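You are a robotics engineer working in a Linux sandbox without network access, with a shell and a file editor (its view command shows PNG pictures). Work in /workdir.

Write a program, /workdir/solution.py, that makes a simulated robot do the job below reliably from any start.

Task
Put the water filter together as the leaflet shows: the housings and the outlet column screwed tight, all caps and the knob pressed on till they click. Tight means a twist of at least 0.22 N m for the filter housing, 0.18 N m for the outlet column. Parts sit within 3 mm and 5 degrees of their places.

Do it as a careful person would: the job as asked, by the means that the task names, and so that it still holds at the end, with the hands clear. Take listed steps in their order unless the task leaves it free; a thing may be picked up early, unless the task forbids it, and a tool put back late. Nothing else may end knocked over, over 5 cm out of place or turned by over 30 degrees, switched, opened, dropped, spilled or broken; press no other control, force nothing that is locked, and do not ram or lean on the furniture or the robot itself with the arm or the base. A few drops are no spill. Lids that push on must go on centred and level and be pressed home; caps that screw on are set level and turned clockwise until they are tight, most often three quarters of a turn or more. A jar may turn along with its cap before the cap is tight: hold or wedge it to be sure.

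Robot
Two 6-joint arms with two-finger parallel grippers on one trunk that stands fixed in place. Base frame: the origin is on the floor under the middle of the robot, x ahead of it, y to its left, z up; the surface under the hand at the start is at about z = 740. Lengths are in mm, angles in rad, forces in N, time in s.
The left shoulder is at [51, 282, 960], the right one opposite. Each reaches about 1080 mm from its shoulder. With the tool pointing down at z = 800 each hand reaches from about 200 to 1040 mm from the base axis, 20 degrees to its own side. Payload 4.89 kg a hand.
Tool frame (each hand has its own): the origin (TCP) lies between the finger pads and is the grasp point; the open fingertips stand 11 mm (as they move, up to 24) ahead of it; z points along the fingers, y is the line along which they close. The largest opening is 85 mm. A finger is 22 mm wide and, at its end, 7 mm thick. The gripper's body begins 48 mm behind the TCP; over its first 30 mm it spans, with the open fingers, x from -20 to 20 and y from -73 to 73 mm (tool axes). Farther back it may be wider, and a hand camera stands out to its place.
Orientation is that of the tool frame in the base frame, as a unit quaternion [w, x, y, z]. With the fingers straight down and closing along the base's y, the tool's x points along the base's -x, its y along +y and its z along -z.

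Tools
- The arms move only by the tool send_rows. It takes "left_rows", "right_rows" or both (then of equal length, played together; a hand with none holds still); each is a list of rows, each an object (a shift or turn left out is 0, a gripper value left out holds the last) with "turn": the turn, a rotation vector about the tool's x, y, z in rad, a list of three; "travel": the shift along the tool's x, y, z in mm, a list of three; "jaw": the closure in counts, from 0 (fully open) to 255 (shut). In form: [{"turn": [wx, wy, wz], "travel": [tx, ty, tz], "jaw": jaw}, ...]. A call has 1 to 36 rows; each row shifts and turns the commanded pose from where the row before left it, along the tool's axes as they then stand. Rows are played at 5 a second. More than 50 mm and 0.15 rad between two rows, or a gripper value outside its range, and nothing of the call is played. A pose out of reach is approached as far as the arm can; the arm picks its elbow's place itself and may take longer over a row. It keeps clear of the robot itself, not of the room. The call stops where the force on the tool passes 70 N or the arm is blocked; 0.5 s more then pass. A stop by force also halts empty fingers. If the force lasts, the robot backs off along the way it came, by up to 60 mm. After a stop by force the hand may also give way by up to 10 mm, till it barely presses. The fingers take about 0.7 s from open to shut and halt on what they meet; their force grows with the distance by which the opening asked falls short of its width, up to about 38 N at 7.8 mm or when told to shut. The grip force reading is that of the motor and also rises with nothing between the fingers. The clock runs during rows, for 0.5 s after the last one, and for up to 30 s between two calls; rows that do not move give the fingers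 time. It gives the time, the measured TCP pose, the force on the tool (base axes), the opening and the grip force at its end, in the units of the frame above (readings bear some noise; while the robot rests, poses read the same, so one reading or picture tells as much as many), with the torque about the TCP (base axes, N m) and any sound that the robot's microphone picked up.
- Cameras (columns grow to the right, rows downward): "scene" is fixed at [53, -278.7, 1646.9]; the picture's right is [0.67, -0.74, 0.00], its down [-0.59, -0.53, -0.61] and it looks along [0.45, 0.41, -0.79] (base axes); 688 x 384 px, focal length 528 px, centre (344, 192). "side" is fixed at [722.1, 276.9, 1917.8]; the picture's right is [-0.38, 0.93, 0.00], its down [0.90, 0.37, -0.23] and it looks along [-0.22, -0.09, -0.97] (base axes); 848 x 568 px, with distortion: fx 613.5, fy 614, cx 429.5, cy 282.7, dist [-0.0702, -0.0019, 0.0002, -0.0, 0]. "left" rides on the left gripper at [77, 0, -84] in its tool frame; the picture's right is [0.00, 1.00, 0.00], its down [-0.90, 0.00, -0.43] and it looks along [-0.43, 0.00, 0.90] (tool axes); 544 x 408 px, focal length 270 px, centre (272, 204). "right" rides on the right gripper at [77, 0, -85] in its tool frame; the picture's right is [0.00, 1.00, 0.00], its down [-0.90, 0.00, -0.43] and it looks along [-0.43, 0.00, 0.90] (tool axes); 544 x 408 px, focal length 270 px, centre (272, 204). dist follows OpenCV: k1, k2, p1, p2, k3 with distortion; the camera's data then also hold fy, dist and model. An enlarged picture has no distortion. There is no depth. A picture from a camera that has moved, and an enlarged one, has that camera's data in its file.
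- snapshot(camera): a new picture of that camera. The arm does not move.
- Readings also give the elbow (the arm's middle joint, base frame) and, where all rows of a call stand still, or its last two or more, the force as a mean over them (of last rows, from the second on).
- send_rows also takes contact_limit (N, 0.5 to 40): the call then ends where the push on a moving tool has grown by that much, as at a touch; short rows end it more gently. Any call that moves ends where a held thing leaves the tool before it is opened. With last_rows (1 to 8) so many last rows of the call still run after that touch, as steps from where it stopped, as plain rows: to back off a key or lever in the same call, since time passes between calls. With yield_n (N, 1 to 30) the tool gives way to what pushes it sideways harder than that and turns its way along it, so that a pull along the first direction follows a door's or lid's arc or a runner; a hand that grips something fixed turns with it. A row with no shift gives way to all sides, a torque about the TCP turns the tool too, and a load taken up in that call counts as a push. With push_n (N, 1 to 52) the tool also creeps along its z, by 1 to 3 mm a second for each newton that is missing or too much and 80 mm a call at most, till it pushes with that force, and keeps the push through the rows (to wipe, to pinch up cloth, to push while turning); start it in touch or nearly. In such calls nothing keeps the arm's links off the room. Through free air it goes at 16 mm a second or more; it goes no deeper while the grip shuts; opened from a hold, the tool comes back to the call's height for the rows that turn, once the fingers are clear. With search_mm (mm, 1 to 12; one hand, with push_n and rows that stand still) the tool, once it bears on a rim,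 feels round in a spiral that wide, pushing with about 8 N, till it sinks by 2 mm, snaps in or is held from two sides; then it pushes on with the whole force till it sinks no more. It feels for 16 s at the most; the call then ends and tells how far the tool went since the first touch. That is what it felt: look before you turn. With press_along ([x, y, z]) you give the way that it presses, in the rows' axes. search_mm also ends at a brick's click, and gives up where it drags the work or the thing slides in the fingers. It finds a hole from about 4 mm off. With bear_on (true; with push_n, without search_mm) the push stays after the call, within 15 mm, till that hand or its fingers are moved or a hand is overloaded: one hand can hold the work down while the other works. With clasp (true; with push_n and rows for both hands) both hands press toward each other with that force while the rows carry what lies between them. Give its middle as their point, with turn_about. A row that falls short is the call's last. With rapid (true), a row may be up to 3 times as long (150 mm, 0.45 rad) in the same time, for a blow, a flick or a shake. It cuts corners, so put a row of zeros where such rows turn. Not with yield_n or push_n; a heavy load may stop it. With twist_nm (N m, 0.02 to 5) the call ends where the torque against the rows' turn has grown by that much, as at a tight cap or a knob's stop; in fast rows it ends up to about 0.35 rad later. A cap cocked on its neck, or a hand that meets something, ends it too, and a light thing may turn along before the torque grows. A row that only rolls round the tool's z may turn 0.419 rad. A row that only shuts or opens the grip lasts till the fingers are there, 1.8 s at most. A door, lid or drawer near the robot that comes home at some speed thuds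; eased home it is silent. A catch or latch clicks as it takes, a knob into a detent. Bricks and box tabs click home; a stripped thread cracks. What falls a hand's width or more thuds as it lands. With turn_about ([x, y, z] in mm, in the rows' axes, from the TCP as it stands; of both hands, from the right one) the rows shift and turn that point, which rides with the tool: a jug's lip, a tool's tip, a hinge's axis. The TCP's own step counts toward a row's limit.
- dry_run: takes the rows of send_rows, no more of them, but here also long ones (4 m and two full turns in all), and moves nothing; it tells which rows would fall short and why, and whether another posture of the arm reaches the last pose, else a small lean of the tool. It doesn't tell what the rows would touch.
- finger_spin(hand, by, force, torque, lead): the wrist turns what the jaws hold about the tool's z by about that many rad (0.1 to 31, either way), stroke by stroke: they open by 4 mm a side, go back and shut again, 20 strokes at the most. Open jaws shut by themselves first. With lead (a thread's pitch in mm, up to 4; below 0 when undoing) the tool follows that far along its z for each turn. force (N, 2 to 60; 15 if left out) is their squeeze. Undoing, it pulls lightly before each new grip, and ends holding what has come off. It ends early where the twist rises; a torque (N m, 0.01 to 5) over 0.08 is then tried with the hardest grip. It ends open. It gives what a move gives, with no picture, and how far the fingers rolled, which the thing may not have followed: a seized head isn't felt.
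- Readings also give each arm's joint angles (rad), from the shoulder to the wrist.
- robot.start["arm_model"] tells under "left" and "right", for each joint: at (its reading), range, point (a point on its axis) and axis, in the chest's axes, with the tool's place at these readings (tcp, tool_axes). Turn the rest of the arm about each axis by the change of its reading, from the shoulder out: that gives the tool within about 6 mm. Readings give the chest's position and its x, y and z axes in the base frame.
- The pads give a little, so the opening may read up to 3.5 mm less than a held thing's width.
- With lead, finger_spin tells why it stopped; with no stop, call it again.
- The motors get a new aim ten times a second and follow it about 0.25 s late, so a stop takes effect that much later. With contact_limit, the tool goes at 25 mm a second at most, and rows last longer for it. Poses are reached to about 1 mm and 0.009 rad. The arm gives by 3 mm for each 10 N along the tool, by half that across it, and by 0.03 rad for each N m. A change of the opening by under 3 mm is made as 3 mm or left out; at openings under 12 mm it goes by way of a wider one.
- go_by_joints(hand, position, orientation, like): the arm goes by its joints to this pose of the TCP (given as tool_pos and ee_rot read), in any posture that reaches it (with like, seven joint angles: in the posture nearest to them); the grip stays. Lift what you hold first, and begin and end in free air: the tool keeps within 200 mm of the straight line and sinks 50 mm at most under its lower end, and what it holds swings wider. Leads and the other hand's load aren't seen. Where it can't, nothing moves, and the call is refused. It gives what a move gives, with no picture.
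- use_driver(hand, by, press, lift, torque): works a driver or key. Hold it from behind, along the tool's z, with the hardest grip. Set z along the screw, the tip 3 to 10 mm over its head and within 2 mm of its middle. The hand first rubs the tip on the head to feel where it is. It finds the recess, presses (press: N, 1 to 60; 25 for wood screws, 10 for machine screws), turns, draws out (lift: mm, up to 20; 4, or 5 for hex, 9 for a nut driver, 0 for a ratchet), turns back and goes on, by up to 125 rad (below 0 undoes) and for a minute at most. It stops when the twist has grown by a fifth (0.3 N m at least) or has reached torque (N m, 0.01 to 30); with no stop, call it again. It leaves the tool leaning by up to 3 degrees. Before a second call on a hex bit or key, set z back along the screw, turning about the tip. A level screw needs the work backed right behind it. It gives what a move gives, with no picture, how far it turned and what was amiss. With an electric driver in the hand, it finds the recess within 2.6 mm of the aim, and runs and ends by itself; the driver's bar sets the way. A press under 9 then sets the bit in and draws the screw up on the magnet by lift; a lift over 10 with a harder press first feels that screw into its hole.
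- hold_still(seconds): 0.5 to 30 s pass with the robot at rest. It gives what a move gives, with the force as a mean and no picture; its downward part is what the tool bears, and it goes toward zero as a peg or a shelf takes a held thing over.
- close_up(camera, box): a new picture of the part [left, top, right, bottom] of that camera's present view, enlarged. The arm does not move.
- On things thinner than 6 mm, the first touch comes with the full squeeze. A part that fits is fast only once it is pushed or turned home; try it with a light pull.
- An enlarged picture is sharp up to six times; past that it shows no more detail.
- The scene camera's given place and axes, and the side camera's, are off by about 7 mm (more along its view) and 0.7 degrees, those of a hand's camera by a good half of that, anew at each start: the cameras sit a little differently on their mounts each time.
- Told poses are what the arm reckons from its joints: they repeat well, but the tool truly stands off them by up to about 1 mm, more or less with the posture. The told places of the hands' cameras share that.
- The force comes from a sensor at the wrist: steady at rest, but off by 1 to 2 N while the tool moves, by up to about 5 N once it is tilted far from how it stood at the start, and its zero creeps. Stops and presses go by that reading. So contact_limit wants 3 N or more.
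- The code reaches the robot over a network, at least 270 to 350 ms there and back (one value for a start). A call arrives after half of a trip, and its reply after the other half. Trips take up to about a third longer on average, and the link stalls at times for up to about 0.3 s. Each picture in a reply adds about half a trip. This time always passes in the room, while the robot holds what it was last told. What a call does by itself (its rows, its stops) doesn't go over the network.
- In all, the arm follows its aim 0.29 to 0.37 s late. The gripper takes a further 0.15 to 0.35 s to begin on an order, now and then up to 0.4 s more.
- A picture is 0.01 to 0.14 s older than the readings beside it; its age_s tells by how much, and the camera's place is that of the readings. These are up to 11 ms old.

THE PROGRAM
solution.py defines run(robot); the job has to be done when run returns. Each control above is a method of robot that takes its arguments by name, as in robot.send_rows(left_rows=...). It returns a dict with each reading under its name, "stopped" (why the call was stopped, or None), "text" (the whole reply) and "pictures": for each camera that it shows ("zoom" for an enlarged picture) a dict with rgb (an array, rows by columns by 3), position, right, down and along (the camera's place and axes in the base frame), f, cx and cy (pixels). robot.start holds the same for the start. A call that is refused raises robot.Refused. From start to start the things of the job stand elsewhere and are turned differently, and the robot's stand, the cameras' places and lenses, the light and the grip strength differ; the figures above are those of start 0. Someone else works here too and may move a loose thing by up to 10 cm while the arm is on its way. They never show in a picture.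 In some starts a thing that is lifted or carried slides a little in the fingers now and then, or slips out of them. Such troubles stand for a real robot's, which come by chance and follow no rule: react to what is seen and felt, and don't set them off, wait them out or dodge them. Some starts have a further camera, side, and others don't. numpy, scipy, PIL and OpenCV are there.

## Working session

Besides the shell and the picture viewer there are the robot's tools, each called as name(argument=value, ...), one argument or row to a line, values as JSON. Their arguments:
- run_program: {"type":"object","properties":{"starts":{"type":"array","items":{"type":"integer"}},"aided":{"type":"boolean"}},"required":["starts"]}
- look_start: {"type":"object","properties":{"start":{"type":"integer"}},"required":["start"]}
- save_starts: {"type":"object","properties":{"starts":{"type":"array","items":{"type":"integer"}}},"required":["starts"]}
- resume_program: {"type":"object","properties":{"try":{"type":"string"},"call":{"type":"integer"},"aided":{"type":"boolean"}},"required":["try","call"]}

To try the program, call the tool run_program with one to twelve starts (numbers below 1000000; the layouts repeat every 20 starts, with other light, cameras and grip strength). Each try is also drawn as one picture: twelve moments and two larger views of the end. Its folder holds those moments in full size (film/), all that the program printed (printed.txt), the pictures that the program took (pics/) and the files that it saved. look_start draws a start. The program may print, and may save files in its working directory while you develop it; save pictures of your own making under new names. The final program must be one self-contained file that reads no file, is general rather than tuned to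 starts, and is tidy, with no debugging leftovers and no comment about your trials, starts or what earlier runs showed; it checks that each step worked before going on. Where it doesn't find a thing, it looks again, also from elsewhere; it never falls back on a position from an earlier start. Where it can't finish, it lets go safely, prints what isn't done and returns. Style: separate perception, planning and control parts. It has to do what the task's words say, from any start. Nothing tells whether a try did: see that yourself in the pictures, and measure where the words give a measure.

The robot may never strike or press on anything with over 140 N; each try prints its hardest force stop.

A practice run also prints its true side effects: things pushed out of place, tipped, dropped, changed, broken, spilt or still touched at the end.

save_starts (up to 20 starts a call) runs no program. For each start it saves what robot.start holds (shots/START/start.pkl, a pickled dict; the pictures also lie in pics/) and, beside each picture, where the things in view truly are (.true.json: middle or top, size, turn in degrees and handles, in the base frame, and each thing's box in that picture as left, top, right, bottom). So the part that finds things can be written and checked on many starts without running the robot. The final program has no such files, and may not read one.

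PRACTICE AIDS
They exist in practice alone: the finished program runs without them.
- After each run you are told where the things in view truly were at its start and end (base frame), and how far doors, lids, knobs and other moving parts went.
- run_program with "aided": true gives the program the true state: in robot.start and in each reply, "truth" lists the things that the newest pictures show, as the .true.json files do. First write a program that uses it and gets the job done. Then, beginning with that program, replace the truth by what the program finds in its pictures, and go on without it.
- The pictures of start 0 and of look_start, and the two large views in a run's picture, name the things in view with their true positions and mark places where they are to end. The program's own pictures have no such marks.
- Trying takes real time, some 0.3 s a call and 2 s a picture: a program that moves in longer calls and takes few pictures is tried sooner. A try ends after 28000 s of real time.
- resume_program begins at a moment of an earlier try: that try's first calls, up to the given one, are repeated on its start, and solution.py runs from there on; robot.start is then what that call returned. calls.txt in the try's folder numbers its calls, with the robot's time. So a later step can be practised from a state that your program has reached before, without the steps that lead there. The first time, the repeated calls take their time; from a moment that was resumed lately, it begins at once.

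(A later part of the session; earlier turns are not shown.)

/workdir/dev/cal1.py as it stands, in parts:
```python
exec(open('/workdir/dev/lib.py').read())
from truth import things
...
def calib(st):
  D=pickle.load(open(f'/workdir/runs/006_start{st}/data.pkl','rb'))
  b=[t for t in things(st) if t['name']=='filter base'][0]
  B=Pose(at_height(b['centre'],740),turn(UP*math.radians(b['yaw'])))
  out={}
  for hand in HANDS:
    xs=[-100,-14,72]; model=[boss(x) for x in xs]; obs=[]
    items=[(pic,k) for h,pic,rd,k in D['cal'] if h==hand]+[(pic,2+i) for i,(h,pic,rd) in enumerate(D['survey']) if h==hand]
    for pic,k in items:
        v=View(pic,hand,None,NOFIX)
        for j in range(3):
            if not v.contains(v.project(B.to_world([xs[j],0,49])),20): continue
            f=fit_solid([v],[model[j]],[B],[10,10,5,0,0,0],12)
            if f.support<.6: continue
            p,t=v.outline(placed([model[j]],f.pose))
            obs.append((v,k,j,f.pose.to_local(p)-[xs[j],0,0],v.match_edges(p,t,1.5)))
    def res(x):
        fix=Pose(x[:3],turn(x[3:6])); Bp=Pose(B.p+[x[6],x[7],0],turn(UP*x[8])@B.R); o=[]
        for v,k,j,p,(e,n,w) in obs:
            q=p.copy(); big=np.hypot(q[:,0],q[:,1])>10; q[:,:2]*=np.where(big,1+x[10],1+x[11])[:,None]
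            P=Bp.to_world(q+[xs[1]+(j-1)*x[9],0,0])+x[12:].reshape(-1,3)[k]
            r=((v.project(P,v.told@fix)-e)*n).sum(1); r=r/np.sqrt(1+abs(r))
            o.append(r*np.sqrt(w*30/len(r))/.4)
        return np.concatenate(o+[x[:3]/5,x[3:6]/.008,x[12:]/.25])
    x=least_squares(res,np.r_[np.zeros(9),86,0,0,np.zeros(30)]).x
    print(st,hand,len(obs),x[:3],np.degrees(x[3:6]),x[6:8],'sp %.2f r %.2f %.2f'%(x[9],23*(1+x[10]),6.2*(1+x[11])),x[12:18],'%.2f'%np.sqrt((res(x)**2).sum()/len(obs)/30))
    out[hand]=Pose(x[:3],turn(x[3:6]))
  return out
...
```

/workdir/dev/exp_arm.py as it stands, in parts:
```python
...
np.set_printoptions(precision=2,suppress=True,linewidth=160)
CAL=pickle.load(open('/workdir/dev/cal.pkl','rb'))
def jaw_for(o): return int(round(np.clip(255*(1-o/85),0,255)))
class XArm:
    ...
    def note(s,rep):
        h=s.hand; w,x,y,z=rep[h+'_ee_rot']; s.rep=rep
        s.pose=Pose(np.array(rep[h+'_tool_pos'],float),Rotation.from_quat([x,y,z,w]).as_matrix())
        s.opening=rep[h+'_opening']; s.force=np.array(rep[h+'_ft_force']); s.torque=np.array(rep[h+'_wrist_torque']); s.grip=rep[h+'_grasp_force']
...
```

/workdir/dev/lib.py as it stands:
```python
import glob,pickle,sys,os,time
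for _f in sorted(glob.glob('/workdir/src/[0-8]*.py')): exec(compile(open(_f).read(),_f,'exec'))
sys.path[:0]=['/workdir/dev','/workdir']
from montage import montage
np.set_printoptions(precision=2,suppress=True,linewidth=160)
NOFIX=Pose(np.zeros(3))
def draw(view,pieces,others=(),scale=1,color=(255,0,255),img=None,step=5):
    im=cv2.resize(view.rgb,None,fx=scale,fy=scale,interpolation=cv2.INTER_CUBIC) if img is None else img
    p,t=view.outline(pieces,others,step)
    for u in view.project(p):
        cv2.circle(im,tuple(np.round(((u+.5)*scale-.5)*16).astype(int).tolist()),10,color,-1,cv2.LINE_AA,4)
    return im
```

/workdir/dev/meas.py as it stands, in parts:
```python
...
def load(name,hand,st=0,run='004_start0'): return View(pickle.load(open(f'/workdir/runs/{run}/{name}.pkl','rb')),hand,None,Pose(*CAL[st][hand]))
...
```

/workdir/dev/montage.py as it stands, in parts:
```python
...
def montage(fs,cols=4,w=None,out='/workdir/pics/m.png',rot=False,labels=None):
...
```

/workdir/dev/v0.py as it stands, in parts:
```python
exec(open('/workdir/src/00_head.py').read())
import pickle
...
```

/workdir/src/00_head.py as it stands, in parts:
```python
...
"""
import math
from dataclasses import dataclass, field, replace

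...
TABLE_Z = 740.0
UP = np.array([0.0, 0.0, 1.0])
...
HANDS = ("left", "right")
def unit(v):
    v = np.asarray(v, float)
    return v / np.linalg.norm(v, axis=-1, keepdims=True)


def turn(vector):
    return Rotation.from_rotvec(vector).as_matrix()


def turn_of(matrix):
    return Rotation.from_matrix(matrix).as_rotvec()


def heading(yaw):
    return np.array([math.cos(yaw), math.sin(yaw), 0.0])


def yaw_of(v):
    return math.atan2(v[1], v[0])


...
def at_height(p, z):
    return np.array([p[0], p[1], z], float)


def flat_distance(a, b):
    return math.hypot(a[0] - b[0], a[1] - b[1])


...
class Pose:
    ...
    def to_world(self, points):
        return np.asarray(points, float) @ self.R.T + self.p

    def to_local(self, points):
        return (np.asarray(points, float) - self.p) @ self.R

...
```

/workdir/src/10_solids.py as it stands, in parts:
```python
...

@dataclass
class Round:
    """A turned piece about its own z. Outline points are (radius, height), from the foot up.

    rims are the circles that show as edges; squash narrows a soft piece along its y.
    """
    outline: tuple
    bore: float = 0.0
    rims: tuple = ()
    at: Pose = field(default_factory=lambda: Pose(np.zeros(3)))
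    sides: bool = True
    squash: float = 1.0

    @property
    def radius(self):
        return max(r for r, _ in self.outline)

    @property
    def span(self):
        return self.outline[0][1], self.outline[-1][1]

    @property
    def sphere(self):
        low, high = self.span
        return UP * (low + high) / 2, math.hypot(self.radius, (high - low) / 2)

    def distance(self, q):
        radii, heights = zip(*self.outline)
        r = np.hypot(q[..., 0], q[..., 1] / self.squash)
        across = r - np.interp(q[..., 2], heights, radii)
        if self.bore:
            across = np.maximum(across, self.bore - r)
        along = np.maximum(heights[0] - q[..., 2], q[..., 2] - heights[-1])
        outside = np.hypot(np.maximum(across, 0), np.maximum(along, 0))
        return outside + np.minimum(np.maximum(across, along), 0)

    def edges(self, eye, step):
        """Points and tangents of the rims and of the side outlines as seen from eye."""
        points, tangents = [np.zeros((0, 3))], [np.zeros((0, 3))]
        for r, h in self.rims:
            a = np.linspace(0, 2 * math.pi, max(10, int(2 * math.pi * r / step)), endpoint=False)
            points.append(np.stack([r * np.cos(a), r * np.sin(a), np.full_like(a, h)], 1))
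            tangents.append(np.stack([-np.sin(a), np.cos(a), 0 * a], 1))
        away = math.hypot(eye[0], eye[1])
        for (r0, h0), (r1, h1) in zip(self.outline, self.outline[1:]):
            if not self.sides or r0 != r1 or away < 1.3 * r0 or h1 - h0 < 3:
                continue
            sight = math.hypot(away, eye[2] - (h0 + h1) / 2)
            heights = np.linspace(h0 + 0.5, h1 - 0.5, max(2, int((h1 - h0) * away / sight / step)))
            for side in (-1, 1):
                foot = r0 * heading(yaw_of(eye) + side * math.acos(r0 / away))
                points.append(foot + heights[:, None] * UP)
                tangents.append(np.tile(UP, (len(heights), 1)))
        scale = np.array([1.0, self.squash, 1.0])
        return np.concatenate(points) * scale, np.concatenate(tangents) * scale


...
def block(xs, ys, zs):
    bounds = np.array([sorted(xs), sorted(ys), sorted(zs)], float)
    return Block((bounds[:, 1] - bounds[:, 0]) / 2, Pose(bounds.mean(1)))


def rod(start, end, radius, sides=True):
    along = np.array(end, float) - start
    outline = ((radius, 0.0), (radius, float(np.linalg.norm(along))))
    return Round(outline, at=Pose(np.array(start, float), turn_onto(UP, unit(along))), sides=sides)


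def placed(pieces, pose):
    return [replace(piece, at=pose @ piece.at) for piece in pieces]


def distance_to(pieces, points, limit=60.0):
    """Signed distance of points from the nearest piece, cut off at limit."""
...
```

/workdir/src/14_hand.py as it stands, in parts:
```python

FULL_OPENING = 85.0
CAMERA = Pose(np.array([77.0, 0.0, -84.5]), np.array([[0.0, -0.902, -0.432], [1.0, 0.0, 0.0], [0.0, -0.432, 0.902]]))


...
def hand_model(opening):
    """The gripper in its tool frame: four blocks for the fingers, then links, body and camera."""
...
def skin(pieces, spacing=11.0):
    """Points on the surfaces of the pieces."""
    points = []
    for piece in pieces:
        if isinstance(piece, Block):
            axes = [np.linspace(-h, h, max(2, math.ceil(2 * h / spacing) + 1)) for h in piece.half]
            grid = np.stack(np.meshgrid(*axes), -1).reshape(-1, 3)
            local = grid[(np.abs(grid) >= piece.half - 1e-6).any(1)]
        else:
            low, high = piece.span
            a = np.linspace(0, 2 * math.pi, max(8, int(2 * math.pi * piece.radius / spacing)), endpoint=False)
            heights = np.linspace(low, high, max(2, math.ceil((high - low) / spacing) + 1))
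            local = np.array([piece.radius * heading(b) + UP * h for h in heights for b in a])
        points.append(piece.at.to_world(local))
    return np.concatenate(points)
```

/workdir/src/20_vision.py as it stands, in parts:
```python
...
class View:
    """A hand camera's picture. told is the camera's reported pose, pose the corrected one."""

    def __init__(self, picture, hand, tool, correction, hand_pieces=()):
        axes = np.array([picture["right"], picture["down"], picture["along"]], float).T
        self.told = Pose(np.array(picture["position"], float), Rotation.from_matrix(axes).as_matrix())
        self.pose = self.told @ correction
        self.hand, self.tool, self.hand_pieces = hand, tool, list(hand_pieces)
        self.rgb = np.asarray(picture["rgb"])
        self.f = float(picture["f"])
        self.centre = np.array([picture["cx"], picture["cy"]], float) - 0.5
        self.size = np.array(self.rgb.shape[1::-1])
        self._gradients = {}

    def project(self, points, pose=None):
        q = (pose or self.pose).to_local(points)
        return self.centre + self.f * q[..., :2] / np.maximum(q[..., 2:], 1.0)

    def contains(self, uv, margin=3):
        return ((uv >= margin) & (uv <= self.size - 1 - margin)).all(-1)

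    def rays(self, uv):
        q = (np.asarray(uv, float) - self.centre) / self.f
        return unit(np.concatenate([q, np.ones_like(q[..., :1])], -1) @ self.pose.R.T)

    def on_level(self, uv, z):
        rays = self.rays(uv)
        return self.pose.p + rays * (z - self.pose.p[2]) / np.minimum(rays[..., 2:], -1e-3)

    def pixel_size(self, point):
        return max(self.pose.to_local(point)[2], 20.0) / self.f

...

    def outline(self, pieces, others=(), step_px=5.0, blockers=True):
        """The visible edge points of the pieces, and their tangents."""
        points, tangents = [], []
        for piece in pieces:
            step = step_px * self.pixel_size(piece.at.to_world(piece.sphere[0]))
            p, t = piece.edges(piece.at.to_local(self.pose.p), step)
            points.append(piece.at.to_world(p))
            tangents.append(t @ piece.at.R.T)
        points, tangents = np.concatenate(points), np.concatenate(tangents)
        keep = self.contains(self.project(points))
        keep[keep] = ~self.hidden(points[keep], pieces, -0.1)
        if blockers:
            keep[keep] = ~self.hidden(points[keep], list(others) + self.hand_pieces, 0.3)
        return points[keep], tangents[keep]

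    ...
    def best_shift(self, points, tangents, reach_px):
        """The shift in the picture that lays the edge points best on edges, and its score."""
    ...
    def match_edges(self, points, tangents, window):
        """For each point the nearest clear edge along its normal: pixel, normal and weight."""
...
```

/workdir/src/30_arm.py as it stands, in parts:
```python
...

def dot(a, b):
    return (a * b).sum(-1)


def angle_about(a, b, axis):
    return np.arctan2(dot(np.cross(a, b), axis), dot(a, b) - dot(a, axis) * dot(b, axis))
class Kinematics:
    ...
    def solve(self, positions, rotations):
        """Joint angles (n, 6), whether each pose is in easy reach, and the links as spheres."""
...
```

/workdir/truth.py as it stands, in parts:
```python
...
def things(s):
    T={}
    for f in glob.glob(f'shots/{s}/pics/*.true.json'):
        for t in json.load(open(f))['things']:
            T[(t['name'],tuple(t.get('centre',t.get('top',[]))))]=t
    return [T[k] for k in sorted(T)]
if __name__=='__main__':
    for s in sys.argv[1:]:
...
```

```bash
cd /workdir; cat > src/12_kit.py <<'E'


def chamfered(radius, foot, top, chamfer, bore=0.0, rims=(), at=(0.0, 0.0, 0.0)):
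    outline = ((radius, foot), (radius, top - chamfer), (radius - chamfer, top))
    return Round(outline, bore, outline + tuple(rims), Pose(np.array(at, float)))


def ring(radius, bore, height):
    outline = ((radius, 0.0), (radius, height))
    return Round(outline, bore, outline + ((bore, 0.0), (bore, height)))


def spout_model():
    path = [(16, 0, 10), (22, 0, 11.5), (57.5, 0, 33.5), (67, 0, 34.5), (81, 0, 30), (87, 0, 19), (88, 0, 12)]
    arm = [rod(a, b, 5.0, sides=math.dist(a, b) > 12) for a, b in zip(path, path[1:])]
    return [ring(16.0, 7.5, 20.0)] + arm + [rod((88, 0, 12), (88, 0, 0), 6.0, sides=False)]


@dataclass(frozen=True)
class Patch:
    """A stretch of a part that shows in one colour."""
    colour: str
    radius: float
    low: float
    high: float
    bore: float = 0.0


@dataclass(eq=False)
class Kind:
    """A kind of part, upright with its foot at the origin.

    width is what the fingers close on, aside how far from the axis they do so, and tips how far over
    the foot they end. A soft part is held with a slight squash. rest is the height of the foot in the
    kit, holder the reach and height of what it stands in there. socket is the radius of a cap's hole.
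    """
    name: str
    count: int
    model: list
    patches: tuple
    width: float
    tips: float
    aside: float = 0.0
    squash: float = 0.0
    rest: float = 0.0
    holder: tuple = ()
    socket: float = 0.0

    @property
    def radius(self):
        return self.model[0].radius

    @property
    def height(self):
        return max(piece.span[1] for piece in self.model if not piece.at.p.any())

    @property
    def is_ring(self):
        return self.height < self.radius / 2


def cap(name, count, colour, radius, height, chamfer, socket):
    return Kind(name, count, [chamfered(radius, 0.0, height, chamfer)], (Patch(colour, radius, 0.0, height),),
                2 * radius, 4.0, socket=socket)


def cartridge(name, colour):
    body = chamfered(20.0, 0.0, 72.0, 1.0, 6.6, ((8.0, 72.0), (6.6, 70.6)))
    return Kind(name, 1, [body], (Patch(colour, 20.0, 0.0, 72.0),), 40.0, 46.0)


INLET_CAP = cap("inlet cap", 1, "green", 10.0, 18.0, 2.0, 5.5)
RETAINER = cap("retainer cap", 3, "blue", 14.5, 16.5, 1.5, 6.5)
KNOB = cap("knob", 1, "black", 15.0, 20.0, 3.0, 7.5)
CARTRIDGES = (cartridge("sediment cartridge", "white"), cartridge("carbon cartridge", "black"),
              cartridge("resin cartridge", "yellow"))
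SEAL = Kind("seal", 3, [ring(28.6, 24.2, 5.0)], (Patch("black", 28.6, 0.0, 5.0, 24.2),),
            6.4, 2.0, aside=26.2, rest=16.0, holder=(68.0, 8.0))
WASHER = Kind("outlet washer", 1, [ring(14.0, 6.4, 5.0)], (Patch("red", 14.0, 0.0, 5.0, 6.4),),
              28.0, -1.0, squash=2.3, rest=16.0, holder=(68.0, 8.0))
RISER = Kind("riser pipe", 3, [chamfered(6.0, 0.0, 100.0, 1.0, 3.9, ((3.9, 100.0), (6.0, 90.0), (6.0, 97.0)))],
             (Patch("bluish", 6.0, 90.0, 97.0), Patch("white", 6.0, 25.0, 89.0)),
             12.0, 74.0, rest=8.0, holder=(40.0, 32.0))
HOUSING = Kind("housing", 3, [Round(((28.6, 0.0), (28.6, 18.0), (27.5, 18.01), (27.5, 111.0), (24.5, 114.0)),
                                    rims=((28.6, 0.0), (28.6, 18.0), (27.5, 111.0), (24.5, 114.0)))],
               (Patch("blue", 28.6, 0.0, 18.0), Patch("clear", 27.5, 20.0, 111.0)), 57.0, 88.0)
COLUMN = Kind("outlet column", 1, [chamfered(13.0, 0.0, 115.0, 0.6), chamfered(6.9, 115.0, 146.0, 1.0)],
              (Patch("yellow", 6.9, 115.0, 146.0), Patch("chrome", 13.0, 0.0, 115.0)), 26.5, 93.0)
SPOUT = Kind("spout", 1, spout_model(), (Patch("chrome", 16.0, 0.0, 20.0, 7.5),), 32.0, 3.0)
KINDS = (HOUSING, *CARTRIDGES, SEAL, WASHER, COLUMN, RISER, RETAINER, INLET_CAP, KNOB, SPOUT)

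# The base's own frame: the origin is on the table under its middle, x runs from IN to OUT.
DECK, BOSS_TOP = 32.0, 49.0
INLET_X, BOSS_X, OUTLET_X = -160.0, (-100.0, -14.0, 72.0), 146.0
SLAB = block((-180, 180), (-50, 50), (0, DECK))
BOSSES = [chamfered(23.9, DECK, BOSS_TOP, 1.2, 6.15, ((7.35, BOSS_TOP), (6.15, 47.8)), (x, 0, 0)) for x in BOSS_X]
STUDS = [chamfered(4.9, DECK, 44.0, 1.0, at=(INLET_X, 0, 0)), chamfered(5.8, DECK, 49.0, 1.1, at=(OUTLET_X, 0, 0))]
BASE_MODEL = BOSSES + STUDS


@dataclass(eq=False)
class Part:
    """A part at its last known pose; score tells how much it looked like its kind."""
    kind: Kind
    pose: Pose
    score: float = 1.0

    @property
    def pieces(self):
        return placed(self.kind.model, self.pose)

    @property
    def middle(self):
        return self.pose.to_world(UP * self.kind.height / 2)

    @property
    def level(self):
        """The height of its lowest point over the table."""
        lean = self.pose.lean
        return (self.middle[2] - TABLE_Z - abs(math.cos(lean)) * self.kind.height / 2
                - math.sin(lean) * self.kind.radius)


def upright(point, height=0.0, yaw=0.0):
    return Pose(at_height(point, TABLE_Z + height), turn(UP * yaw))


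def resting(kind, point, lean, yaw=0.0, level=0.0):
    """The pose of a part with its middle over the point and its top leaning toward yaw."""
    rotation = turn(UP * yaw) @ turn((0.0, lean, 0.0))
    rise = abs(math.cos(lean)) * kind.height / 2 + abs(math.sin(lean)) * kind.radius
    return Pose(at_height(point, TABLE_Z + level + rise) - rotation[:, 2] * kind.height / 2, rotation)
E
python3 - <<'E'
import re
s=open('/workdir/src/20_vision.py').read()
i=s.index('@dataclass\nclass Fit:')
s=s[:i]+'''@dataclass
class Fit:
    """A fitted pose, the share of its outline that lies on edges, and its size against the model's."""
    pose: Pose
    support: float = 0.0
    scale: float = 1.0


def solve_motion(fit, guess, sigma, frame, sightings, noise):
    """One step toward the fit that lays model points on their matched edges.

    sigma tells how far its place, turn and size may differ from the guess.
    """
    pose = fit.pose
    offset = np.r_[frame.T @ (pose.p - guess.p), frame.T @ turn_of(pose.R @ guess.R.T), fit.scale - 1]
    normal_matrix, gradient = np.diag(1 / sigma ** 2), -offset / sigma ** 2
    for view, points, spokes, (edges, normals, weight) in sightings:
        uv = view.project(points)
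        error = dot(edges - uv, normals)
        moves = [*frame.T, *(np.cross(axis, points - pose.p) for axis in frame.T), spokes]
        slope = np.stack([dot(view.project(points + 1e-3 * move) - uv, normals) / 1e-3 for move in moves], 1)
        weight = weight / (1 + (error / noise) ** 2) / 0.5 ** 2 * min(1.0, 60 / max(len(points), 1))
        normal_matrix += slope.T @ (slope * weight[:, None])
        gradient += slope.T @ (error * weight)
    step = np.linalg.solve(normal_matrix, gradient)
    return Fit(Pose(pose.p + frame @ step[:3], turn(frame @ step[3:6]) @ pose.R), 0.0, fit.scale + step[6])


def fit_solid(views, model, guesses, sigma, reach, others=(), frame=np.eye(3), size_sigma=0.005):
    """Fit a rigid model to the edges in the views.

    The best of the guesses, shifted by up to reach mm in the first view, is refined; sigma holds
    how freely it moves along and about the axes of frame. others may hide it.
    """
    sigma = np.maximum(np.r_[sigma, size_sigma], 1e-5)
    first, best = views[0], None
    for guess in guesses:
        points, tangents = first.outline(placed(model, guess), others)
        if len(points) >= 8:
            shift, score = first.best_shift(points, tangents, reach / first.pixel_size(points.mean(0)))
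            if best is None or score > best[0]:
                best = score, guess, points, shift
    if best is None:
        return Fit(guesses[0])
    _, guess, points, shift = best
    fit, local = Fit(guess), np.tile(guess.to_local(points), (2, 1))
    centre = local.mean(0)
    aims = np.tile(first.project(points) + shift, (2, 1)), np.repeat(np.eye(2), len(points), 0), 0.05 + 0 * local[:, 0]
    for _ in range(2):
        fit = solve_motion(fit, guess, sigma, frame, [(first, fit.pose.to_world(local), 0 * local, aims)], 1e4)

    def sighting(view, local, tangents, window):
        points = fit.pose.to_world(centre + fit.scale * (local - centre))
        return view, points, (local - centre) @ fit.pose.R.T, view.match_edges(points, tangents @ fit.pose.R.T, window)

    for window, rounds in ((4.0, 2), (2.5, 3), (1.5, 3)):
        outlines = [(view, *view.outline(placed(model, fit.pose), others)) for view in views]
        outlines = [(view, fit.pose.to_local(p), t @ fit.pose.R) for view, p, t in outlines if len(p)]
        for _ in range(rounds):
            fit = solve_motion(fit, guess, sigma, frame, [sighting(*o, window) for o in outlines], window / 2)
    if outlines:
        fit.support = float(np.concatenate([sighting(*o, 1.5)[3][2] for o in outlines]).mean())
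    return fit
'''
s=s.replace('''    def outline(self, pieces, others=(), step_px=5.0, blockers=True):''','''    def outline(self, pieces, others=(), step_px=5.0):''')
s=s.replace('''        if blockers:
            keep[keep] = ~self.hidden''','''        keep[keep] = ~self.hidden''')
s=s.replace('''    def on_level(self, uv, z):
        rays = self.rays(uv)
        return self.pose.p + rays * (z - self.pose.p[2]) / np.minimum(rays[..., 2:], -1e-3)

''','')
s=s.replace('''    def rays(self, uv):
        q = (np.asarray(uv, float) - self.centre) / self.f
        return unit(np.concatenate([q, np.ones_like(q[..., :1])], -1) @ self.pose.R.T)

''','')
s=s.replace('''    def __init__(self, picture, hand, tool, correction, hand_pieces=()):''','''    def __init__(self, picture, hand, correction, hand_pieces=()):''')
s=s.replace('self.hand, self.tool, self.hand_pieces = hand, tool, list(hand_pieces)','self.hand, self.hand_pieces = hand, list(hand_pieces)')
open('/workdir/src/20_vision.py','w').write(s)
s=open('/workdir/src/30_arm.py').read()
s=s.replace('''def dot(a, b):
    return (a * b).sum(-1)


''','')
open('/workdir/src/30_arm.py','w').write(s)
s=open('/workdir/src/00_head.py').read()
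s=s.replace('''def turn(vector):''','''def dot(a, b):
    return (a * b).sum(-1)


def turn(vector):''')
open('/workdir/src/00_head.py','w').write(s)
E
cat > src/22_colour.py <<'E'


# --------------------------------------------------------------------------------------
# Perception: colours, and telling a part by its looks
# --------------------------------------------------------------------------------------

def ramp(value, zero, one):
    return np.clip((value - zero) / (one - zero), 0, 1)


def tones(rgb):
    """Greenness, warmth and lightness of each pixel, on a log scale."""
    log = np.log(cv2.GaussianBlur(rgb.astype(np.float32), (0, 0), 0.8) + 8)
    return log[..., 1] - (log[..., 0] + log[..., 2]) / 2, log[..., 0] - log[..., 2], log.mean(2)


def table_tone(views):
    """Greenness and warmth of the table top as one camera shows it."""
    green, warm, light = (np.concatenate([t[::3, ::3].ravel() for t in group])
                          for group in zip(*(tones(view.rgb) for view in views)))
    chosen = (light > np.percentile(light, 45)) & (green > np.percentile(green, 70))
    return np.median(green[chosen]), np.median(warm[chosen])


def colour_masks(view, tone):
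    """For each named colour how well each pixel matches it, judged against the table's tone."""
    green, warm, light = tones(view.rgb)
    green, warm = green - tone[0], warm - tone[1]
    table = ramp(np.hypot(green / 0.03, warm / 0.12), 1.9, 0.9)
    bare = light[table > 0.9]
    light = light - (np.median(bare) if bare.size > 5000 else np.percentile(light, 70))
    grey = ramp(green, -0.025, -0.055) * ramp(green, -0.2, -0.14) * ramp(np.abs(warm), 0.3, 0.2)
    masks = {
        "table": table * ramp(light, -1.2, -0.9),
        "blue": ramp(warm, -0.4, -0.65),
        "bluish": ramp(warm, -0.15, -0.3) * ramp(green, -0.03, -0.07),
        "clear": ramp(warm, -0.08, -0.18) * ramp(green, -0.1, -0.07) * ramp(warm, -0.65, -0.4),
        "green": ramp(green, 0.12, 0.25) * ramp(np.abs(warm), 0.6, 0.4),
        "yellow": ramp(warm, 0.4, 0.8) * ramp(green, -0.02, 0.1),
        "red": ramp(warm, 0.3, 0.6) * ramp(green, -0.15, -0.25),
        "black": grey * ramp(light, -0.45, -1.05),
        "white": grey * ramp(light, -0.65, -0.3) * ramp(warm, -0.09, -0.04),
        "chrome": ramp(np.hypot(green / 0.03, warm / 0.07), 0.8, 1.7) * ramp(light, -0.9, -0.6)
        * ramp(np.abs(warm - 0.1), 0.3, 0.2) * ramp(green, 0.06, 0.02),
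    }
    return {name: mask.astype(np.float32) for name, mask in masks.items()}


def silhouette(view, pieces):
    """1 for the pixels that the pieces cover."""
    total = np.zeros(view.rgb.shape[:2], np.uint8)

    def filled(points):
        mask = np.zeros_like(total)
        points = points[view.pose.to_local(points)[:, 2] > 8]
        if len(points):
            cv2.fillConvexPoly(mask, cv2.convexHull((8 * view.project(points)).round().astype(np.int32)), 1, shift=3)
        return mask

    for piece in pieces:
        mask = filled(piece.at.to_world(piece.corners))
        if isinstance(piece, Round) and piece.bore:
            foot, top = (filled(piece.at.to_world(circle(piece.bore, h, 24))) for h in piece.span)
            mask &= 1 - (foot & top)
        total |= mask
    return total


def widened(mask, pixels):
    return cv2.distanceTransform(1 - mask, cv2.DIST_L2, 3) <= pixels


def unhidden(view, pieces):
    return ~widened(silhouette(view, pieces), 3 * view.f / LENS_F)


def likeness(part, views, masks, clear):
    """How well the part's colours fill its outline, and end there, in the views' clear pixels."""
    sums = np.zeros((len(part.kind.patches), 4))
    for view, colours, usable in zip(views, masks, clear):
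        pixel = view.pixel_size(part.middle)
        whole = silhouette(view, part.pieces)
        beyond = usable & ~widened(whole, 1.0 + 1.5 / pixel)
        for row, patch in zip(sums, part.kind.patches):
            piece = Round(((patch.radius, patch.low), (patch.radius, patch.high)), patch.bore, at=part.pose)
            area = whole if len(sums) == 1 else silhouette(view, [piece])
            inside, around = (area > 0) & usable, widened(area, 7.0 / pixel) & beyond
            colour = colours[patch.colour]
            row += np.array([colour[inside].sum(), inside.sum(), colour[around].sum(), around.sum()]) * pixel ** 2
    contrast = sums[:, 0] / (sums[:, 1] + 10) - sums[:, 2] / (sums[:, 3] + 10)
    return float(np.maximum(contrast, 0).prod() ** (1 / len(contrast)))
E
cat > src/24_survey.py <<'E'


# --------------------------------------------------------------------------------------
# Perception: what stands where on the table
# --------------------------------------------------------------------------------------

CELL = 2.5
GRID_X, GRID_Y = np.arange(120.0, 1080.0, CELL), np.arange(-620.0, 950.0, CELL)
GRID = np.stack([*np.meshgrid(GRID_X, GRID_Y, indexing="ij"), np.full((len(GRID_X), len(GRID_Y)), TABLE_Z)], -1)
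LEAFLET_LEAN, LEAFLET_LENGTH = 0.52, 330.0
TALLEST_THING = 160.0


def stencil(size, yaw, inside):
    """A kernel over the grid that averages the cells for which inside(along, across) holds."""
    line = CELL * np.arange(-math.ceil(size / CELL), math.ceil(size / CELL) + 1)
    x, y = np.meshgrid(line, line, indexing="ij")
    kernel = inside(x * math.cos(yaw) + y * math.sin(yaw), y * math.cos(yaw) - x * math.sin(yaw))
    return kernel.astype(np.float32) / max(kernel.sum(), 1)


def annulus(inner, outer):
    return stencil(outer, 0, lambda a, b: (np.hypot(a, b) >= inner) & (np.hypot(a, b) <= outer))


def bar(yaw, start, end, half_width, hollow=0.0):
    size = math.hypot(max(abs(start), abs(end)), half_width)
    return stencil(size, yaw, lambda a, b: (a >= start) & (a <= end) & (abs(b) <= half_width) & (abs(b) >= hollow))


def border(yaw, half_length, half_width, gap, breadth):
    def inside(a, b):
        out = np.maximum(np.abs(a) - half_length, np.abs(b) - half_width)
        return (out >= gap) & (out <= gap + breadth)
    return stencil(math.hypot(half_length, half_width) + 1.5 * max(gap + breadth, 0), yaw, inside)


def contrast(plane, inside, outside):
    """For each cell the plane's mean under one kernel less that under another."""
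    size = max(len(inside), len(outside))
    inside, outside = (np.pad(kernel, (size - len(kernel)) // 2) for kernel in (inside, outside))
    return cv2.filter2D(plane, -1, inside - outside, borderType=cv2.BORDER_CONSTANT)


def jointly(scores):
    return np.prod(np.maximum(scores, 0), axis=0) ** (1 / len(scores))


def best_over(yaws, score):
    scores = np.stack([score(yaw) for yaw in yaws])
    return scores.max(0), np.asarray(yaws)[scores.argmax(0)]


def peaks(score, spacing, least, count):
    """Grid indices of the highest maxima that lie apart from each other."""
    score, found = score.astype(np.float32), []
    while len(found) < count and score.max() > least:
        row, column = np.unravel_index(score.argmax(), score.shape)
        found.append((row, column))
        cv2.circle(score, (int(column), int(row)), round(spacing / CELL), -1.0, -1)
    return found


def front_edge(cells, depth):
    """The frame of the straight near edge of a region of the grid, and the points on that edge."""
    columns = np.flatnonzero(cells.any(0))
    points = GRID[cells[:, columns].argmax(0), columns]
    points = points[np.abs(points[:, 0] - np.percentile(points[:, 0], 35)) < depth]
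    slope, offset = least_squares(lambda c: points[:, 0] - c[0] * points[:, 1] - c[1],
                                  (0.0, np.median(points[:, 0])), loss="cauchy", f_scale=2.0).x
    frame = upright((offset, 0.0), 0.0, -math.atan(slope))
    return frame, frame.to_local(points)


def within(table, inset):
    return (np.abs(table.at.to_local(GRID)[..., :2]) < table.half[:2] - inset).all(-1)


class Relief:
    """Whatever stands on the table up to the given heights over the grid, as a solid."""
    STEP = 2 * CELL

    def __init__(self, heights):
        self.heights = heights
        coarse = ndimage.maximum_filter(heights, 2)[::2, ::2]
        levels = np.arange(self.STEP / 2, TALLEST_THING + 70, self.STEP)
        self.field = ndimage.distance_transform_edt(coarse[..., None] < levels, self.STEP) - self.STEP / 2
        self.at = Pose(GRID[0, 0] + UP * self.STEP / 2)
        self.sphere = np.zeros(3), 1e5

    def distance(self, q):
        return ndimage.map_coordinates(self.field, q.T / self.STEP, order=1, mode="nearest")


class Survey:
    """Wide views of the table, laid over each other on level planes."""

    def __init__(self, views, tone):
        self.views = views
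        self.masks = [colour_masks(view, tone[view.hand]) for view in views]
        self.clear = [unhidden(view, view.hand_pieces) for view in views]

    def ignore(self, pieces):
        """Leaves out of what follows the pixels that these known things cover."""
        self.clear = [clear & unhidden(view, pieces) for view, clear in zip(self.views, self.clear)]

    def layers(self, colour, height):
        """Each view's mask on the plane at that height, and where the view sees that plane."""
        layers = []
        for view, masks, clear in zip(self.views, self.masks, self.clear):
            lens = np.array([[view.f, 0, view.centre[0]], [0, view.f, view.centre[1]], [0, 0, 1]])
            to_pixels = lens @ np.c_[CELL * view.pose.R.T[:, [1, 0]], view.pose.to_local(GRID[0, 0] + UP * height)]
            layers.append([cv2.warpPerspective(image, to_pixels, GRID.shape[1::-1],
                                               flags=cv2.INTER_LINEAR | cv2.WARP_INVERSE_MAP)
                           for image in (masks[colour], clear.astype(np.float32))])
        values, seen = np.moveaxis(layers, 1, 0)
        return values * (seen > 0.9), seen > 0.9

    def plane(self, colour, *heights):
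        sums = np.sum([[layer.sum(0) for layer in self.layers(colour, height)] for height in heights], 0)
        return (sums[0] / (sums[1] + 0.15 * len(heights))).astype(np.float32)

    def empty(self, height):
        """The cells at that height through which a view sees bare table, and the cells seen at all."""
        values, seen = self.layers("table", height)
        return cv2.GaussianBlur(values.max(0), (0, 0), 0.8) > 0.6, seen.any(0)

    def table_top(self):
        """A block for the table as far as it has been seen."""
        labels, count = ndimage.label(ndimage.binary_opening(self.empty(0.0)[0], np.ones((5, 5))))
        sizes = np.bincount(labels.ravel())[1:]
        cells = np.isin(labels, 1 + np.flatnonzero(sizes >= 0.05 * sizes.max()))
        frame, _ = front_edge(cells, 40.0)
        (_, right, _), (far, left, _) = np.percentile(frame.to_local(GRID[cells]), (0, 99.99), axis=0)
        return placed([block((0, far), (right, left), (-60, 0))], frame)[0]

    def leaflets(self, table):
        """The leaning sheets at the back of the table."""
        bare, seen = self.empty(0.0)
        back = within(table, 0) & (table.at.to_local(GRID)[..., 0] > table.half[0] - 300)
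        covered = back & seen & ~ndimage.binary_opening(bare, np.ones((3, 3)))
        labels, count = ndimage.label(ndimage.binary_opening(covered, np.ones((20, 60))))
        sheets = []
        for label in range(1, count + 1):
            frame, edge = front_edge(labels == label, 20.0)
            sheet = block((-CELL, 170), (edge[:, 1].min() - CELL, edge[:, 1].max() + CELL), (0, LEAFLET_LENGTH))
            sheets += placed([sheet], Pose(frame.p, frame.R @ turn((0, LEAFLET_LEAN, 0))))
        return sheets

    def heights(self, table, known=()):
        """How high things can reach on each cell, leaving out the known solids."""
        bare, seen = self.empty(0.0)
        covered = seen & ~bare & within(table, 8) & (distance_to(known, GRID + UP * 10) > 9)
        covered = ndimage.binary_opening(covered, np.ones((4, 4)))
        heights = np.zeros(covered.shape, np.float32)
        for height in np.arange(10.0, TALLEST_THING + 1, 10.0):
            heights[covered] = height
            covered &= ~self.empty(height)[0]
        tall = ndimage.maximum_filter(heights * (heights > 45), 7)
        return np.maximum(heights, tall)

    def nearest_views(self, point, count):
        def worth(i):
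            uv = self.views[i].project(point)
            seen = self.views[i].contains(uv, 15) and self.clear[i][int(uv[1]), int(uv[0])]
            return np.linalg.norm(self.views[i].pose.p - point) + (0 if seen else 1e4)
        order = sorted(range(len(self.views)), key=worth)
        return [self.views[i] for i in order[:count] if worth(i) < 1e4]

    def base(self, allowed):
        """The fit of the base, told from other white things by its bosses and studs."""
        white = self.plane("white", DECK)
        score, yaws = best_over(np.arange(0, math.pi, math.pi / 48), lambda yaw: contrast(
            white, border(yaw, 180, 50, -22, 18), border(yaw, 180, 50, 6, 16)))
        fits = [fit_solid(views, BASE_MODEL, [upright(GRID[i], 0, yaws[i] + flip)], (10, 10, 3, 0, 0, 0.05), 10)
                for i in peaks(score * allowed, 60, 0.2, 2) for flip in (0, math.pi)
                if (views := self.nearest_views(GRID[i] + UP * DECK, 3))]
        return max(fits, key=lambda fit: fit.support, default=None)

    def standing_score(self, kind, level):
        if kind is SPOUT:
            hub, arm = self.plane("chrome", level + 20), self.plane("chrome", level + 27)
            score, yaws = best_over(np.arange(0, 2 * math.pi, math.pi / 18), lambda yaw: contrast(
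                arm, bar(yaw, 30, 85, 4), bar(yaw, 30, 85, 14)))
            return contrast(hub, annulus(7, 15), annulus(21, 30)) + score, yaws
        scores = []
        for patch in kind.patches:
            count = math.ceil((patch.high - patch.low) / 25)
            plane = self.plane(patch.colour, *(level + np.linspace(patch.low, patch.high, 2 * count + 1)[1::2]))
            inside = annulus(patch.bore, max(patch.radius - 1, patch.bore + 3))
            scores.append(contrast(plane, inside, annulus(patch.radius + 4, patch.radius + 12)))
            if kind is SEAL:
                scores = [2 * np.minimum(scores[0], contrast(plane, inside, annulus(14, 21)))]
        return jointly(scores), np.zeros(GRID.shape[:2])

    def lying_score(self, kind, level):
        planes = [self.plane(patch.colour, level + kind.radius) for patch in kind.patches]

        def score(yaw):
            scores = []
            for plane, patch in zip(planes, kind.patches):
                start, end = patch.low - kind.height / 2, patch.high - kind.height / 2
                scores.append(contrast(plane, bar(yaw, start, end, patch.radius), bar(yaw, start - 8, end + 8, patch.radius + 10)))
            return 2 * jointly(scores)
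        return best_over(np.arange(0, math.pi * len(planes), math.pi / 18), score)

    def candidates(self, kind, allowed, fallen):
        """Places that look like a part of this kind; a fallen one may lie anyhow."""
        levels = {0.0, kind.rest, DECK} if fallen else {kind.rest}
        leans = {math.pi / 2 if kind is HOUSING else 0.0}
        if fallen and not (kind.is_ring or kind is SPOUT):
            leans = {0.0, math.pi / 2}
        for level, lean in itertools.product(levels, leans):
            score, yaws = (self.lying_score if lean else self.standing_score)(kind, level)
            for i in peaks(score * allowed, kind.radius + 14, 0.12, kind.count + 3):
                yield Part(kind, resting(kind, GRID[i], lean, yaws[i], level))

    def find(self, kind, allowed, known, fallen=False):
        """The parts of this kind that the views show apart from the known solids, the likeliest first."""
        found = []
        for part in self.candidates(kind, allowed & (distance_to(known, GRID + UP * (DECK + 3)) > 3), fallen):
            if views := self.nearest_views(part.middle, 3):
                fit = fit_part(part, views, 8.0, known)
                part = Part(kind, fit.pose)
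                part.score = likeness(part, self.views, self.masks, self.clear) * math.sqrt(fit.support)
                found.append(part)
        chosen = []
        for part in sorted(found, key=lambda part: -part.score):
            if all(flat_distance(part.middle, other.middle) > 1.6 * kind.radius for other in chosen):
                chosen.append(part)
        return chosen


def fit_part(part, views, reach, others):
    """Fit a part that rests on something level."""
    turns = part.kind is SPOUT or part.pose.lean > 0.5
    model = placed(part.kind.model, Pose(part.pose.p - part.middle, part.pose.R))
    guesses = [Pose(part.middle, turn(UP * yaw)) for yaw in ((0.0, -0.12, 0.12) if turns else (0.0,))]
    fit = fit_solid(views, model, guesses, (reach, reach, 0.3, 0, 0, 0.15 * turns), reach, others)
    return replace(fit, pose=fit.pose @ Pose(part.pose.p - part.middle, part.pose.R))
E
python3 - <<'E'
s=open('/workdir/src/10_solids.py').read()
s=s.replace('''@dataclass
class Round:''','''def circle(radius, height, count):
    angles = np.linspace(0, 2 * math.pi, count, endpoint=False)
    return np.stack([radius * np.cos(angles), radius * np.sin(angles), np.full(count, height)], 1)


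@dataclass
class Round:''')
s=s.replace('''    def distance(self, q):
        radii, heights''','''    @property
    def corners(self):
        return np.concatenate([circle(r, h, 24) for r, h in self.outline])

    def distance(self, q):
        radii, heights''')
s=s.replace('''            a = np.linspace(0, 2 * math.pi, max(10, int(2 * math.pi * r / step)), endpoint=False)
            points.append(np.stack([r * np.cos(a), r * np.sin(a), np.full_like(a, h)], 1))
            tangents.append(np.stack([-np.sin(a), np.cos(a), 0 * a], 1))
''','''            points.append(circle(r, h, max(10, int(2 * math.pi * r / step))))
            tangents.append(np.cross(UP, points[-1]) / r)
''')
s=s.replace('''    def distance(self, q):
        out = np.abs(q) - self.half''','''    @property
    def corners(self):
        return self.half * list(itertools.product((-1, 1), repeat=3))

    def distance(self, q):
        out = np.abs(q) - self.half''')
s=s.replace('''
    def edges(self, eye, step):
        return np.zeros((0, 3)), np.zeros((0, 3))
''','')
open('/workdir/src/10_solids.py','w').write(s)
s=open('/workdir/src/00_head.py').read()
s=s.replace('import math\n','import itertools\nimport math\n')
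open('/workdir/src/00_head.py','w').write(s)
s=open('/workdir/src/14_hand.py').read()
s=s.replace('FULL_OPENING = 85.0\n','FULL_OPENING = 85.0\nLENS_F, PICTURE_SIZE = 270.5, np.array([544.0, 408.0])\n')
s=s.replace('''            a = np.linspace(0, 2 * math.pi, max(8, int(2 * math.pi * piece.radius / spacing)), endpoint=False)
            heights = np.linspace(low, high, max(2, math.ceil((high - low) / spacing) + 1))
            local = np.array([piece.radius * heading(b) + UP * h for h in heights for b in a])
''','''            heights = np.linspace(low, high, max(2, math.ceil((high - low) / spacing) + 1))
            local = np.concatenate([circle(piece.radius, h, max(8, int(7 * piece.radius / spacing))) for h in heights])
''')
open('/workdir/src/14_hand.py','w').write(s)
E
cat > dev/s1.py <<'E'
exec(open('/workdir/dev/lib.py').read())
CAL=pickle.load(open('/workdir/dev/cal.pkl','rb'))
from truth import things
q2R=lambda q:Rotation.from_quat([q[1],q[2],q[3],q[0]]).as_matrix()
def topdraw(S,pcs,parts,H):
    values,seen=S.layers('table',0); best=values.max(0); im=np.dstack([60+best*150]*3).astype(np.uint8)
    im[H>0]=np.stack([H*1.5,255-H*1.5,0*H],-1)[H>0]
    px=lambda P:np.stack([(P[...,1]-GRID_Y[0])/CELL,(P[...,0]-GRID_X[0])/CELL],-1).round().astype(np.int32)
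    for p in pcs:
        P=skin([p],20); P=P[P[:,2]>739]
        if len(P): cv2.polylines(im,[cv2.convexHull(px(P))],True,(255,0,255),1)
    for p in parts:
        for pc in p.pieces: cv2.polylines(im,[cv2.convexHull(px(skin([pc],5)))],True,(0,0,255),1)
    return im[::-1,::-1].copy()
def errors(st,parts):
    err=''
    for t in things(st%20):
        if 'base' in t['name']: continue
        c=np.array(t['centre'])
        if 'spout' in t['name']: c=c-39*heading(math.radians(t['yaw']-90))
        k=[k for k in KINDS if t['name'].endswith(k.name)][0]
        e=min([flat_distance(p.middle,c) for p in parts if p.kind is k] or [999])
        if e>4: err+=' %s %.0f'%(k.name,e)
    return err
ims=[]
if __name__=='__main__':
  for st in map(int,sys.argv[1:]):
    t0=time.time()
    D=pickle.load(open(f'/workdir/runs/006_start{st}/data.pkl','rb')); V=[]
    for h,pic,rd in D['survey']:
        T=Pose(np.array(rd[h+'_tool_pos']),q2R(rd[h+'_ee_rot'])); V.append(View(pic,h,Pose(*CAL[st][h]),placed(hand_model(85)[:7],T)))
    tone={h:table_tone([v for v in V if v.hand==h]) for h in HANDS}
    S=Survey(V,tone)
    table=S.table_top(); on=within(table,0)
    f=S.base(on); B=f.pose; known=placed([SLAB]+BASE_MODEL,B); S.ignore(known)
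    leaf=S.leaflets(table); known+=leaf; S.ignore(leaf)
    print(st,'table x %.0f..%.0f left %.0f'%(table.at.p[0]-table.half[0],table.at.p[0]+table.half[0],table.at.p[1]+table.half[1]),'base',B.p[:2],round(math.degrees(yaw_of(B.R[:,0]))),round(f.support,2),len(leaf))
    parts=[]; s=''
    for kind in KINDS:
        C=S.find(kind,on,known)
        parts+=C[:kind.count]; s+=' %s:%s|%s'%(kind.name[:4]+kind.name[-1],','.join('%.0f'%(100*c.score) for c in C[:kind.count]),'%.0f'%(100*C[kind.count].score) if len(C)>kind.count else '-')
        new=[pc for p in C[:kind.count] for pc in p.pieces]; known+=new; S.ignore(new)
    print('  ',s)
    H=S.heights(table,known)
    print('   err:',errors(st,parts),'t=%.1f'%(time.time()-t0))
    ims.append(topdraw(Survey(V,tone),[table]+leaf+placed([SLAB],B),parts,H))
  montage(ims,3,628)
E
python3 dev/s1.py 0 1 2 3 4 5
```

```text
0 table x 337..950 left 748 base [600.8  200.55] -93 0.86 2
    housg:66,55,50|17 sedie:72|13 carbe:59|16 resie:86|32 seall:61,61,56|2 outlr:80|26 outln:25|10 risee:27,23,22|7 retap:76,74,70|11 inlep:78|19 knobb:30|12 spout:44|12
   err:  t=9.8
1 table x 288..895 left 748 base [581.47 200.07] -86 0.82 2
    housg:58,53,48|7 sedie:78|11 carbe:55|6 resie:83|32 seall:61,61,59|3 outlr:79|14 outln:25|4 risee:30,22,21|6 retap:75,69,66|20 inlep:71|11 knobb:32|12 spout:17|10
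   err:  t=10.0
2 table x 336..948 left 698 base [612.94 153.09] 81 0.88 2
    housg:72,68,64|- sedie:71|4 carbe:64|5 resie:87|31 seall:66,64,64|4 outlr:80|25 outln:21|2 risee:32,29,28|5 retap:77,77,76|22 inlep:71|29 knobb:34|11 spout:40|9
   err:  t=9.5
3 table x 289..903 left 700 base [600.16 158.08] -83 0.81 2
    housg:66,62,59|6 sedie:75|6 carbe:59|5 resie:85|25 seall:51,50,46|0 outlr:75|27 outln:22|1 risee:21,20,19|0 retap:71,63,60|25 inlep:66|30 knobb:38|17 spout:42|9
   err:  t=9.9
4 table x 189..800 left 748 base [492.03 196.18] -89 0.87 2
    housg:64,61,55|6 sedie:61|17 carbe:67|10 resie:93|40 seall:67,54,53|6 outlr:77|4 outln:22|8 risee:25,23,21|14 retap:76,72,70|7 inlep:78|18 knobb:26|16 spout:45|12
   err:  t=10.3
5 table x 286..899 left 602 base [516.8   57.22] -95 0.85 2
    housg:60,59,51|5 sedie:84|18 carbe:64|5 resie:84|26 seall:54,50,48|4 outlr:75|11 outln:29|4 risee:25,23,17|0 retap:75,74,70|19 inlep:76|34 knobb:29|10 spout:42|8
   err:  t=10.2
```

View /workdir/pics/m.png

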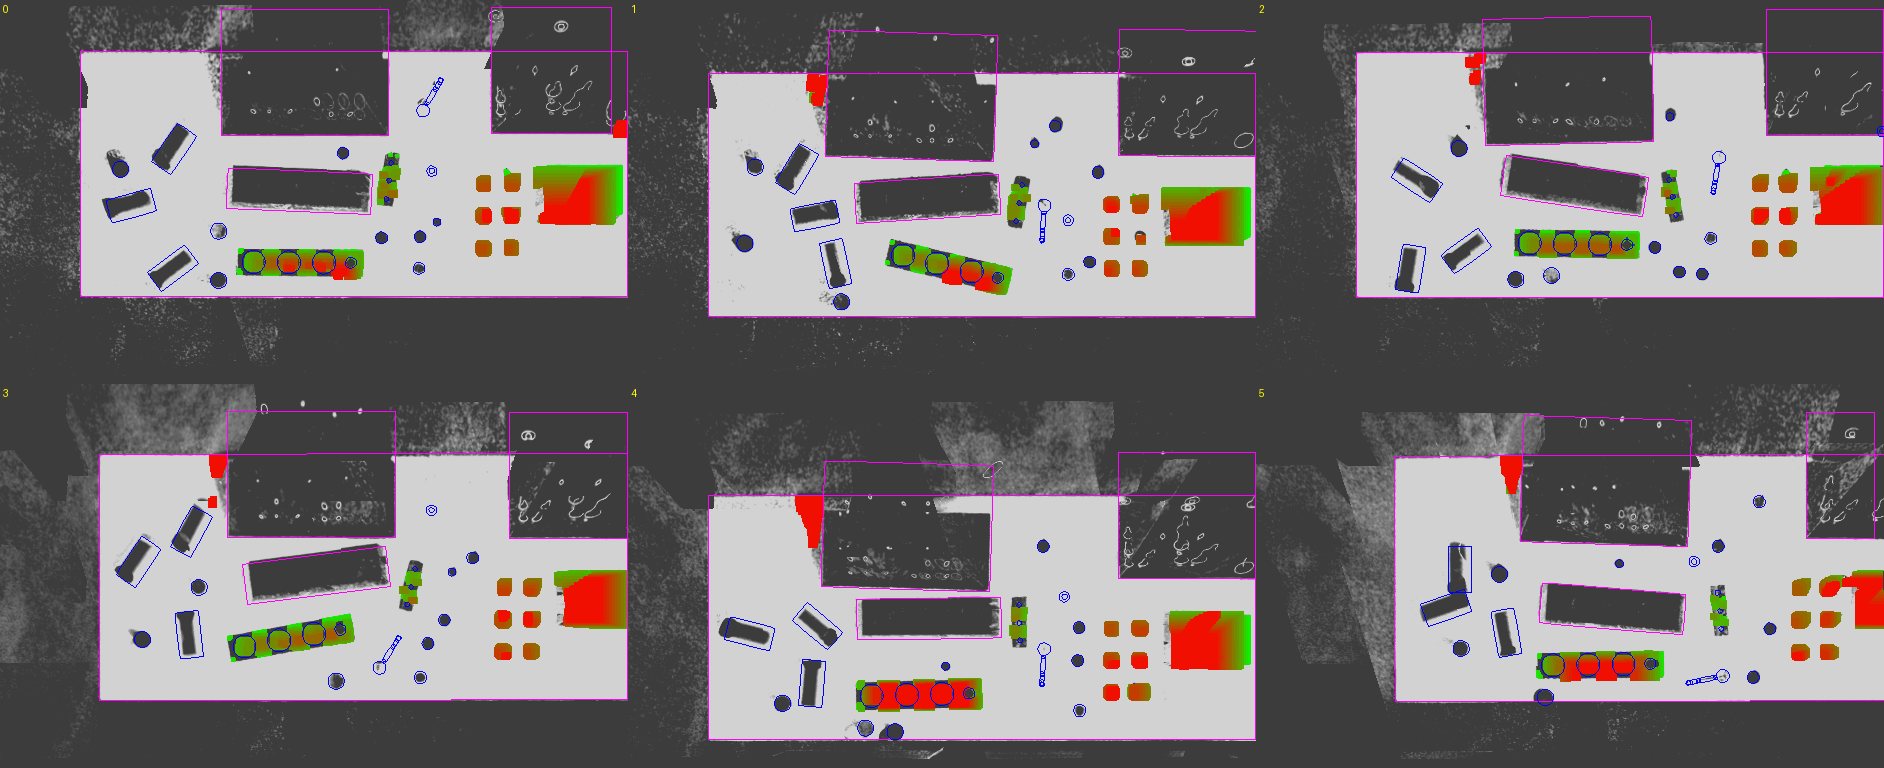

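```bash
cd /workdir; cp pics/m.png pics/m_a.png; python3 dev/s1.py 6 7 8 9
```

```text
6 table x 287..896 left 748 base [515.07 244.86] -90 0.8 2
    housg:56,46,21|- sedie:75|11 carbe:61|6 resie:86|32 seall:56,56,55|3 outlr:76|12 outln:22|5 risee:27,23,19|6 retap:71,71,68|13 inlep:76|7 knobb:32|11 spout:24|10
   err:  housing 19 t=10.2
7 table x 190..800 left 747 base [449.33 236.31] -82 0.88 2
    housg:71,60,53|4 sedie:76|14 carbe:51|9 resie:90|41 seall:71,63,61|0 outlr:76|6 outln:23|9 risee:26,23,22|3 retap:78,74,70|8 inlep:81|13 knobb:40|16 spout:47|17
   err:  t=10.3
8 table x 238..849 left 652 base [552.47 139.44] -91 0.87 2
    housg:56,50,27|0 sedie:83|9 carbe:61|5 resie:86|28 seall:70,65,62|5 outlr:80|15 outln:31|9 risee:29,28,26|0 retap:77,76,74|30 inlep:81|23 knobb:31|14 spout:37|16
   err:  housing 19 t=9.9
9 table x 335..947 left 800 base [596.3 266. ] -89 0.86 2
    housg:73,65,60|- sedie:79|10 carbe:65|17 resie:86|29 seall:59,58,55|4 outlr:76|27 outln:5|3 risee:27,25,20|6 retap:70,68,65|26 inlep:76|38 knobb:34|29 spout:45|6
   err:  t=10.1
```

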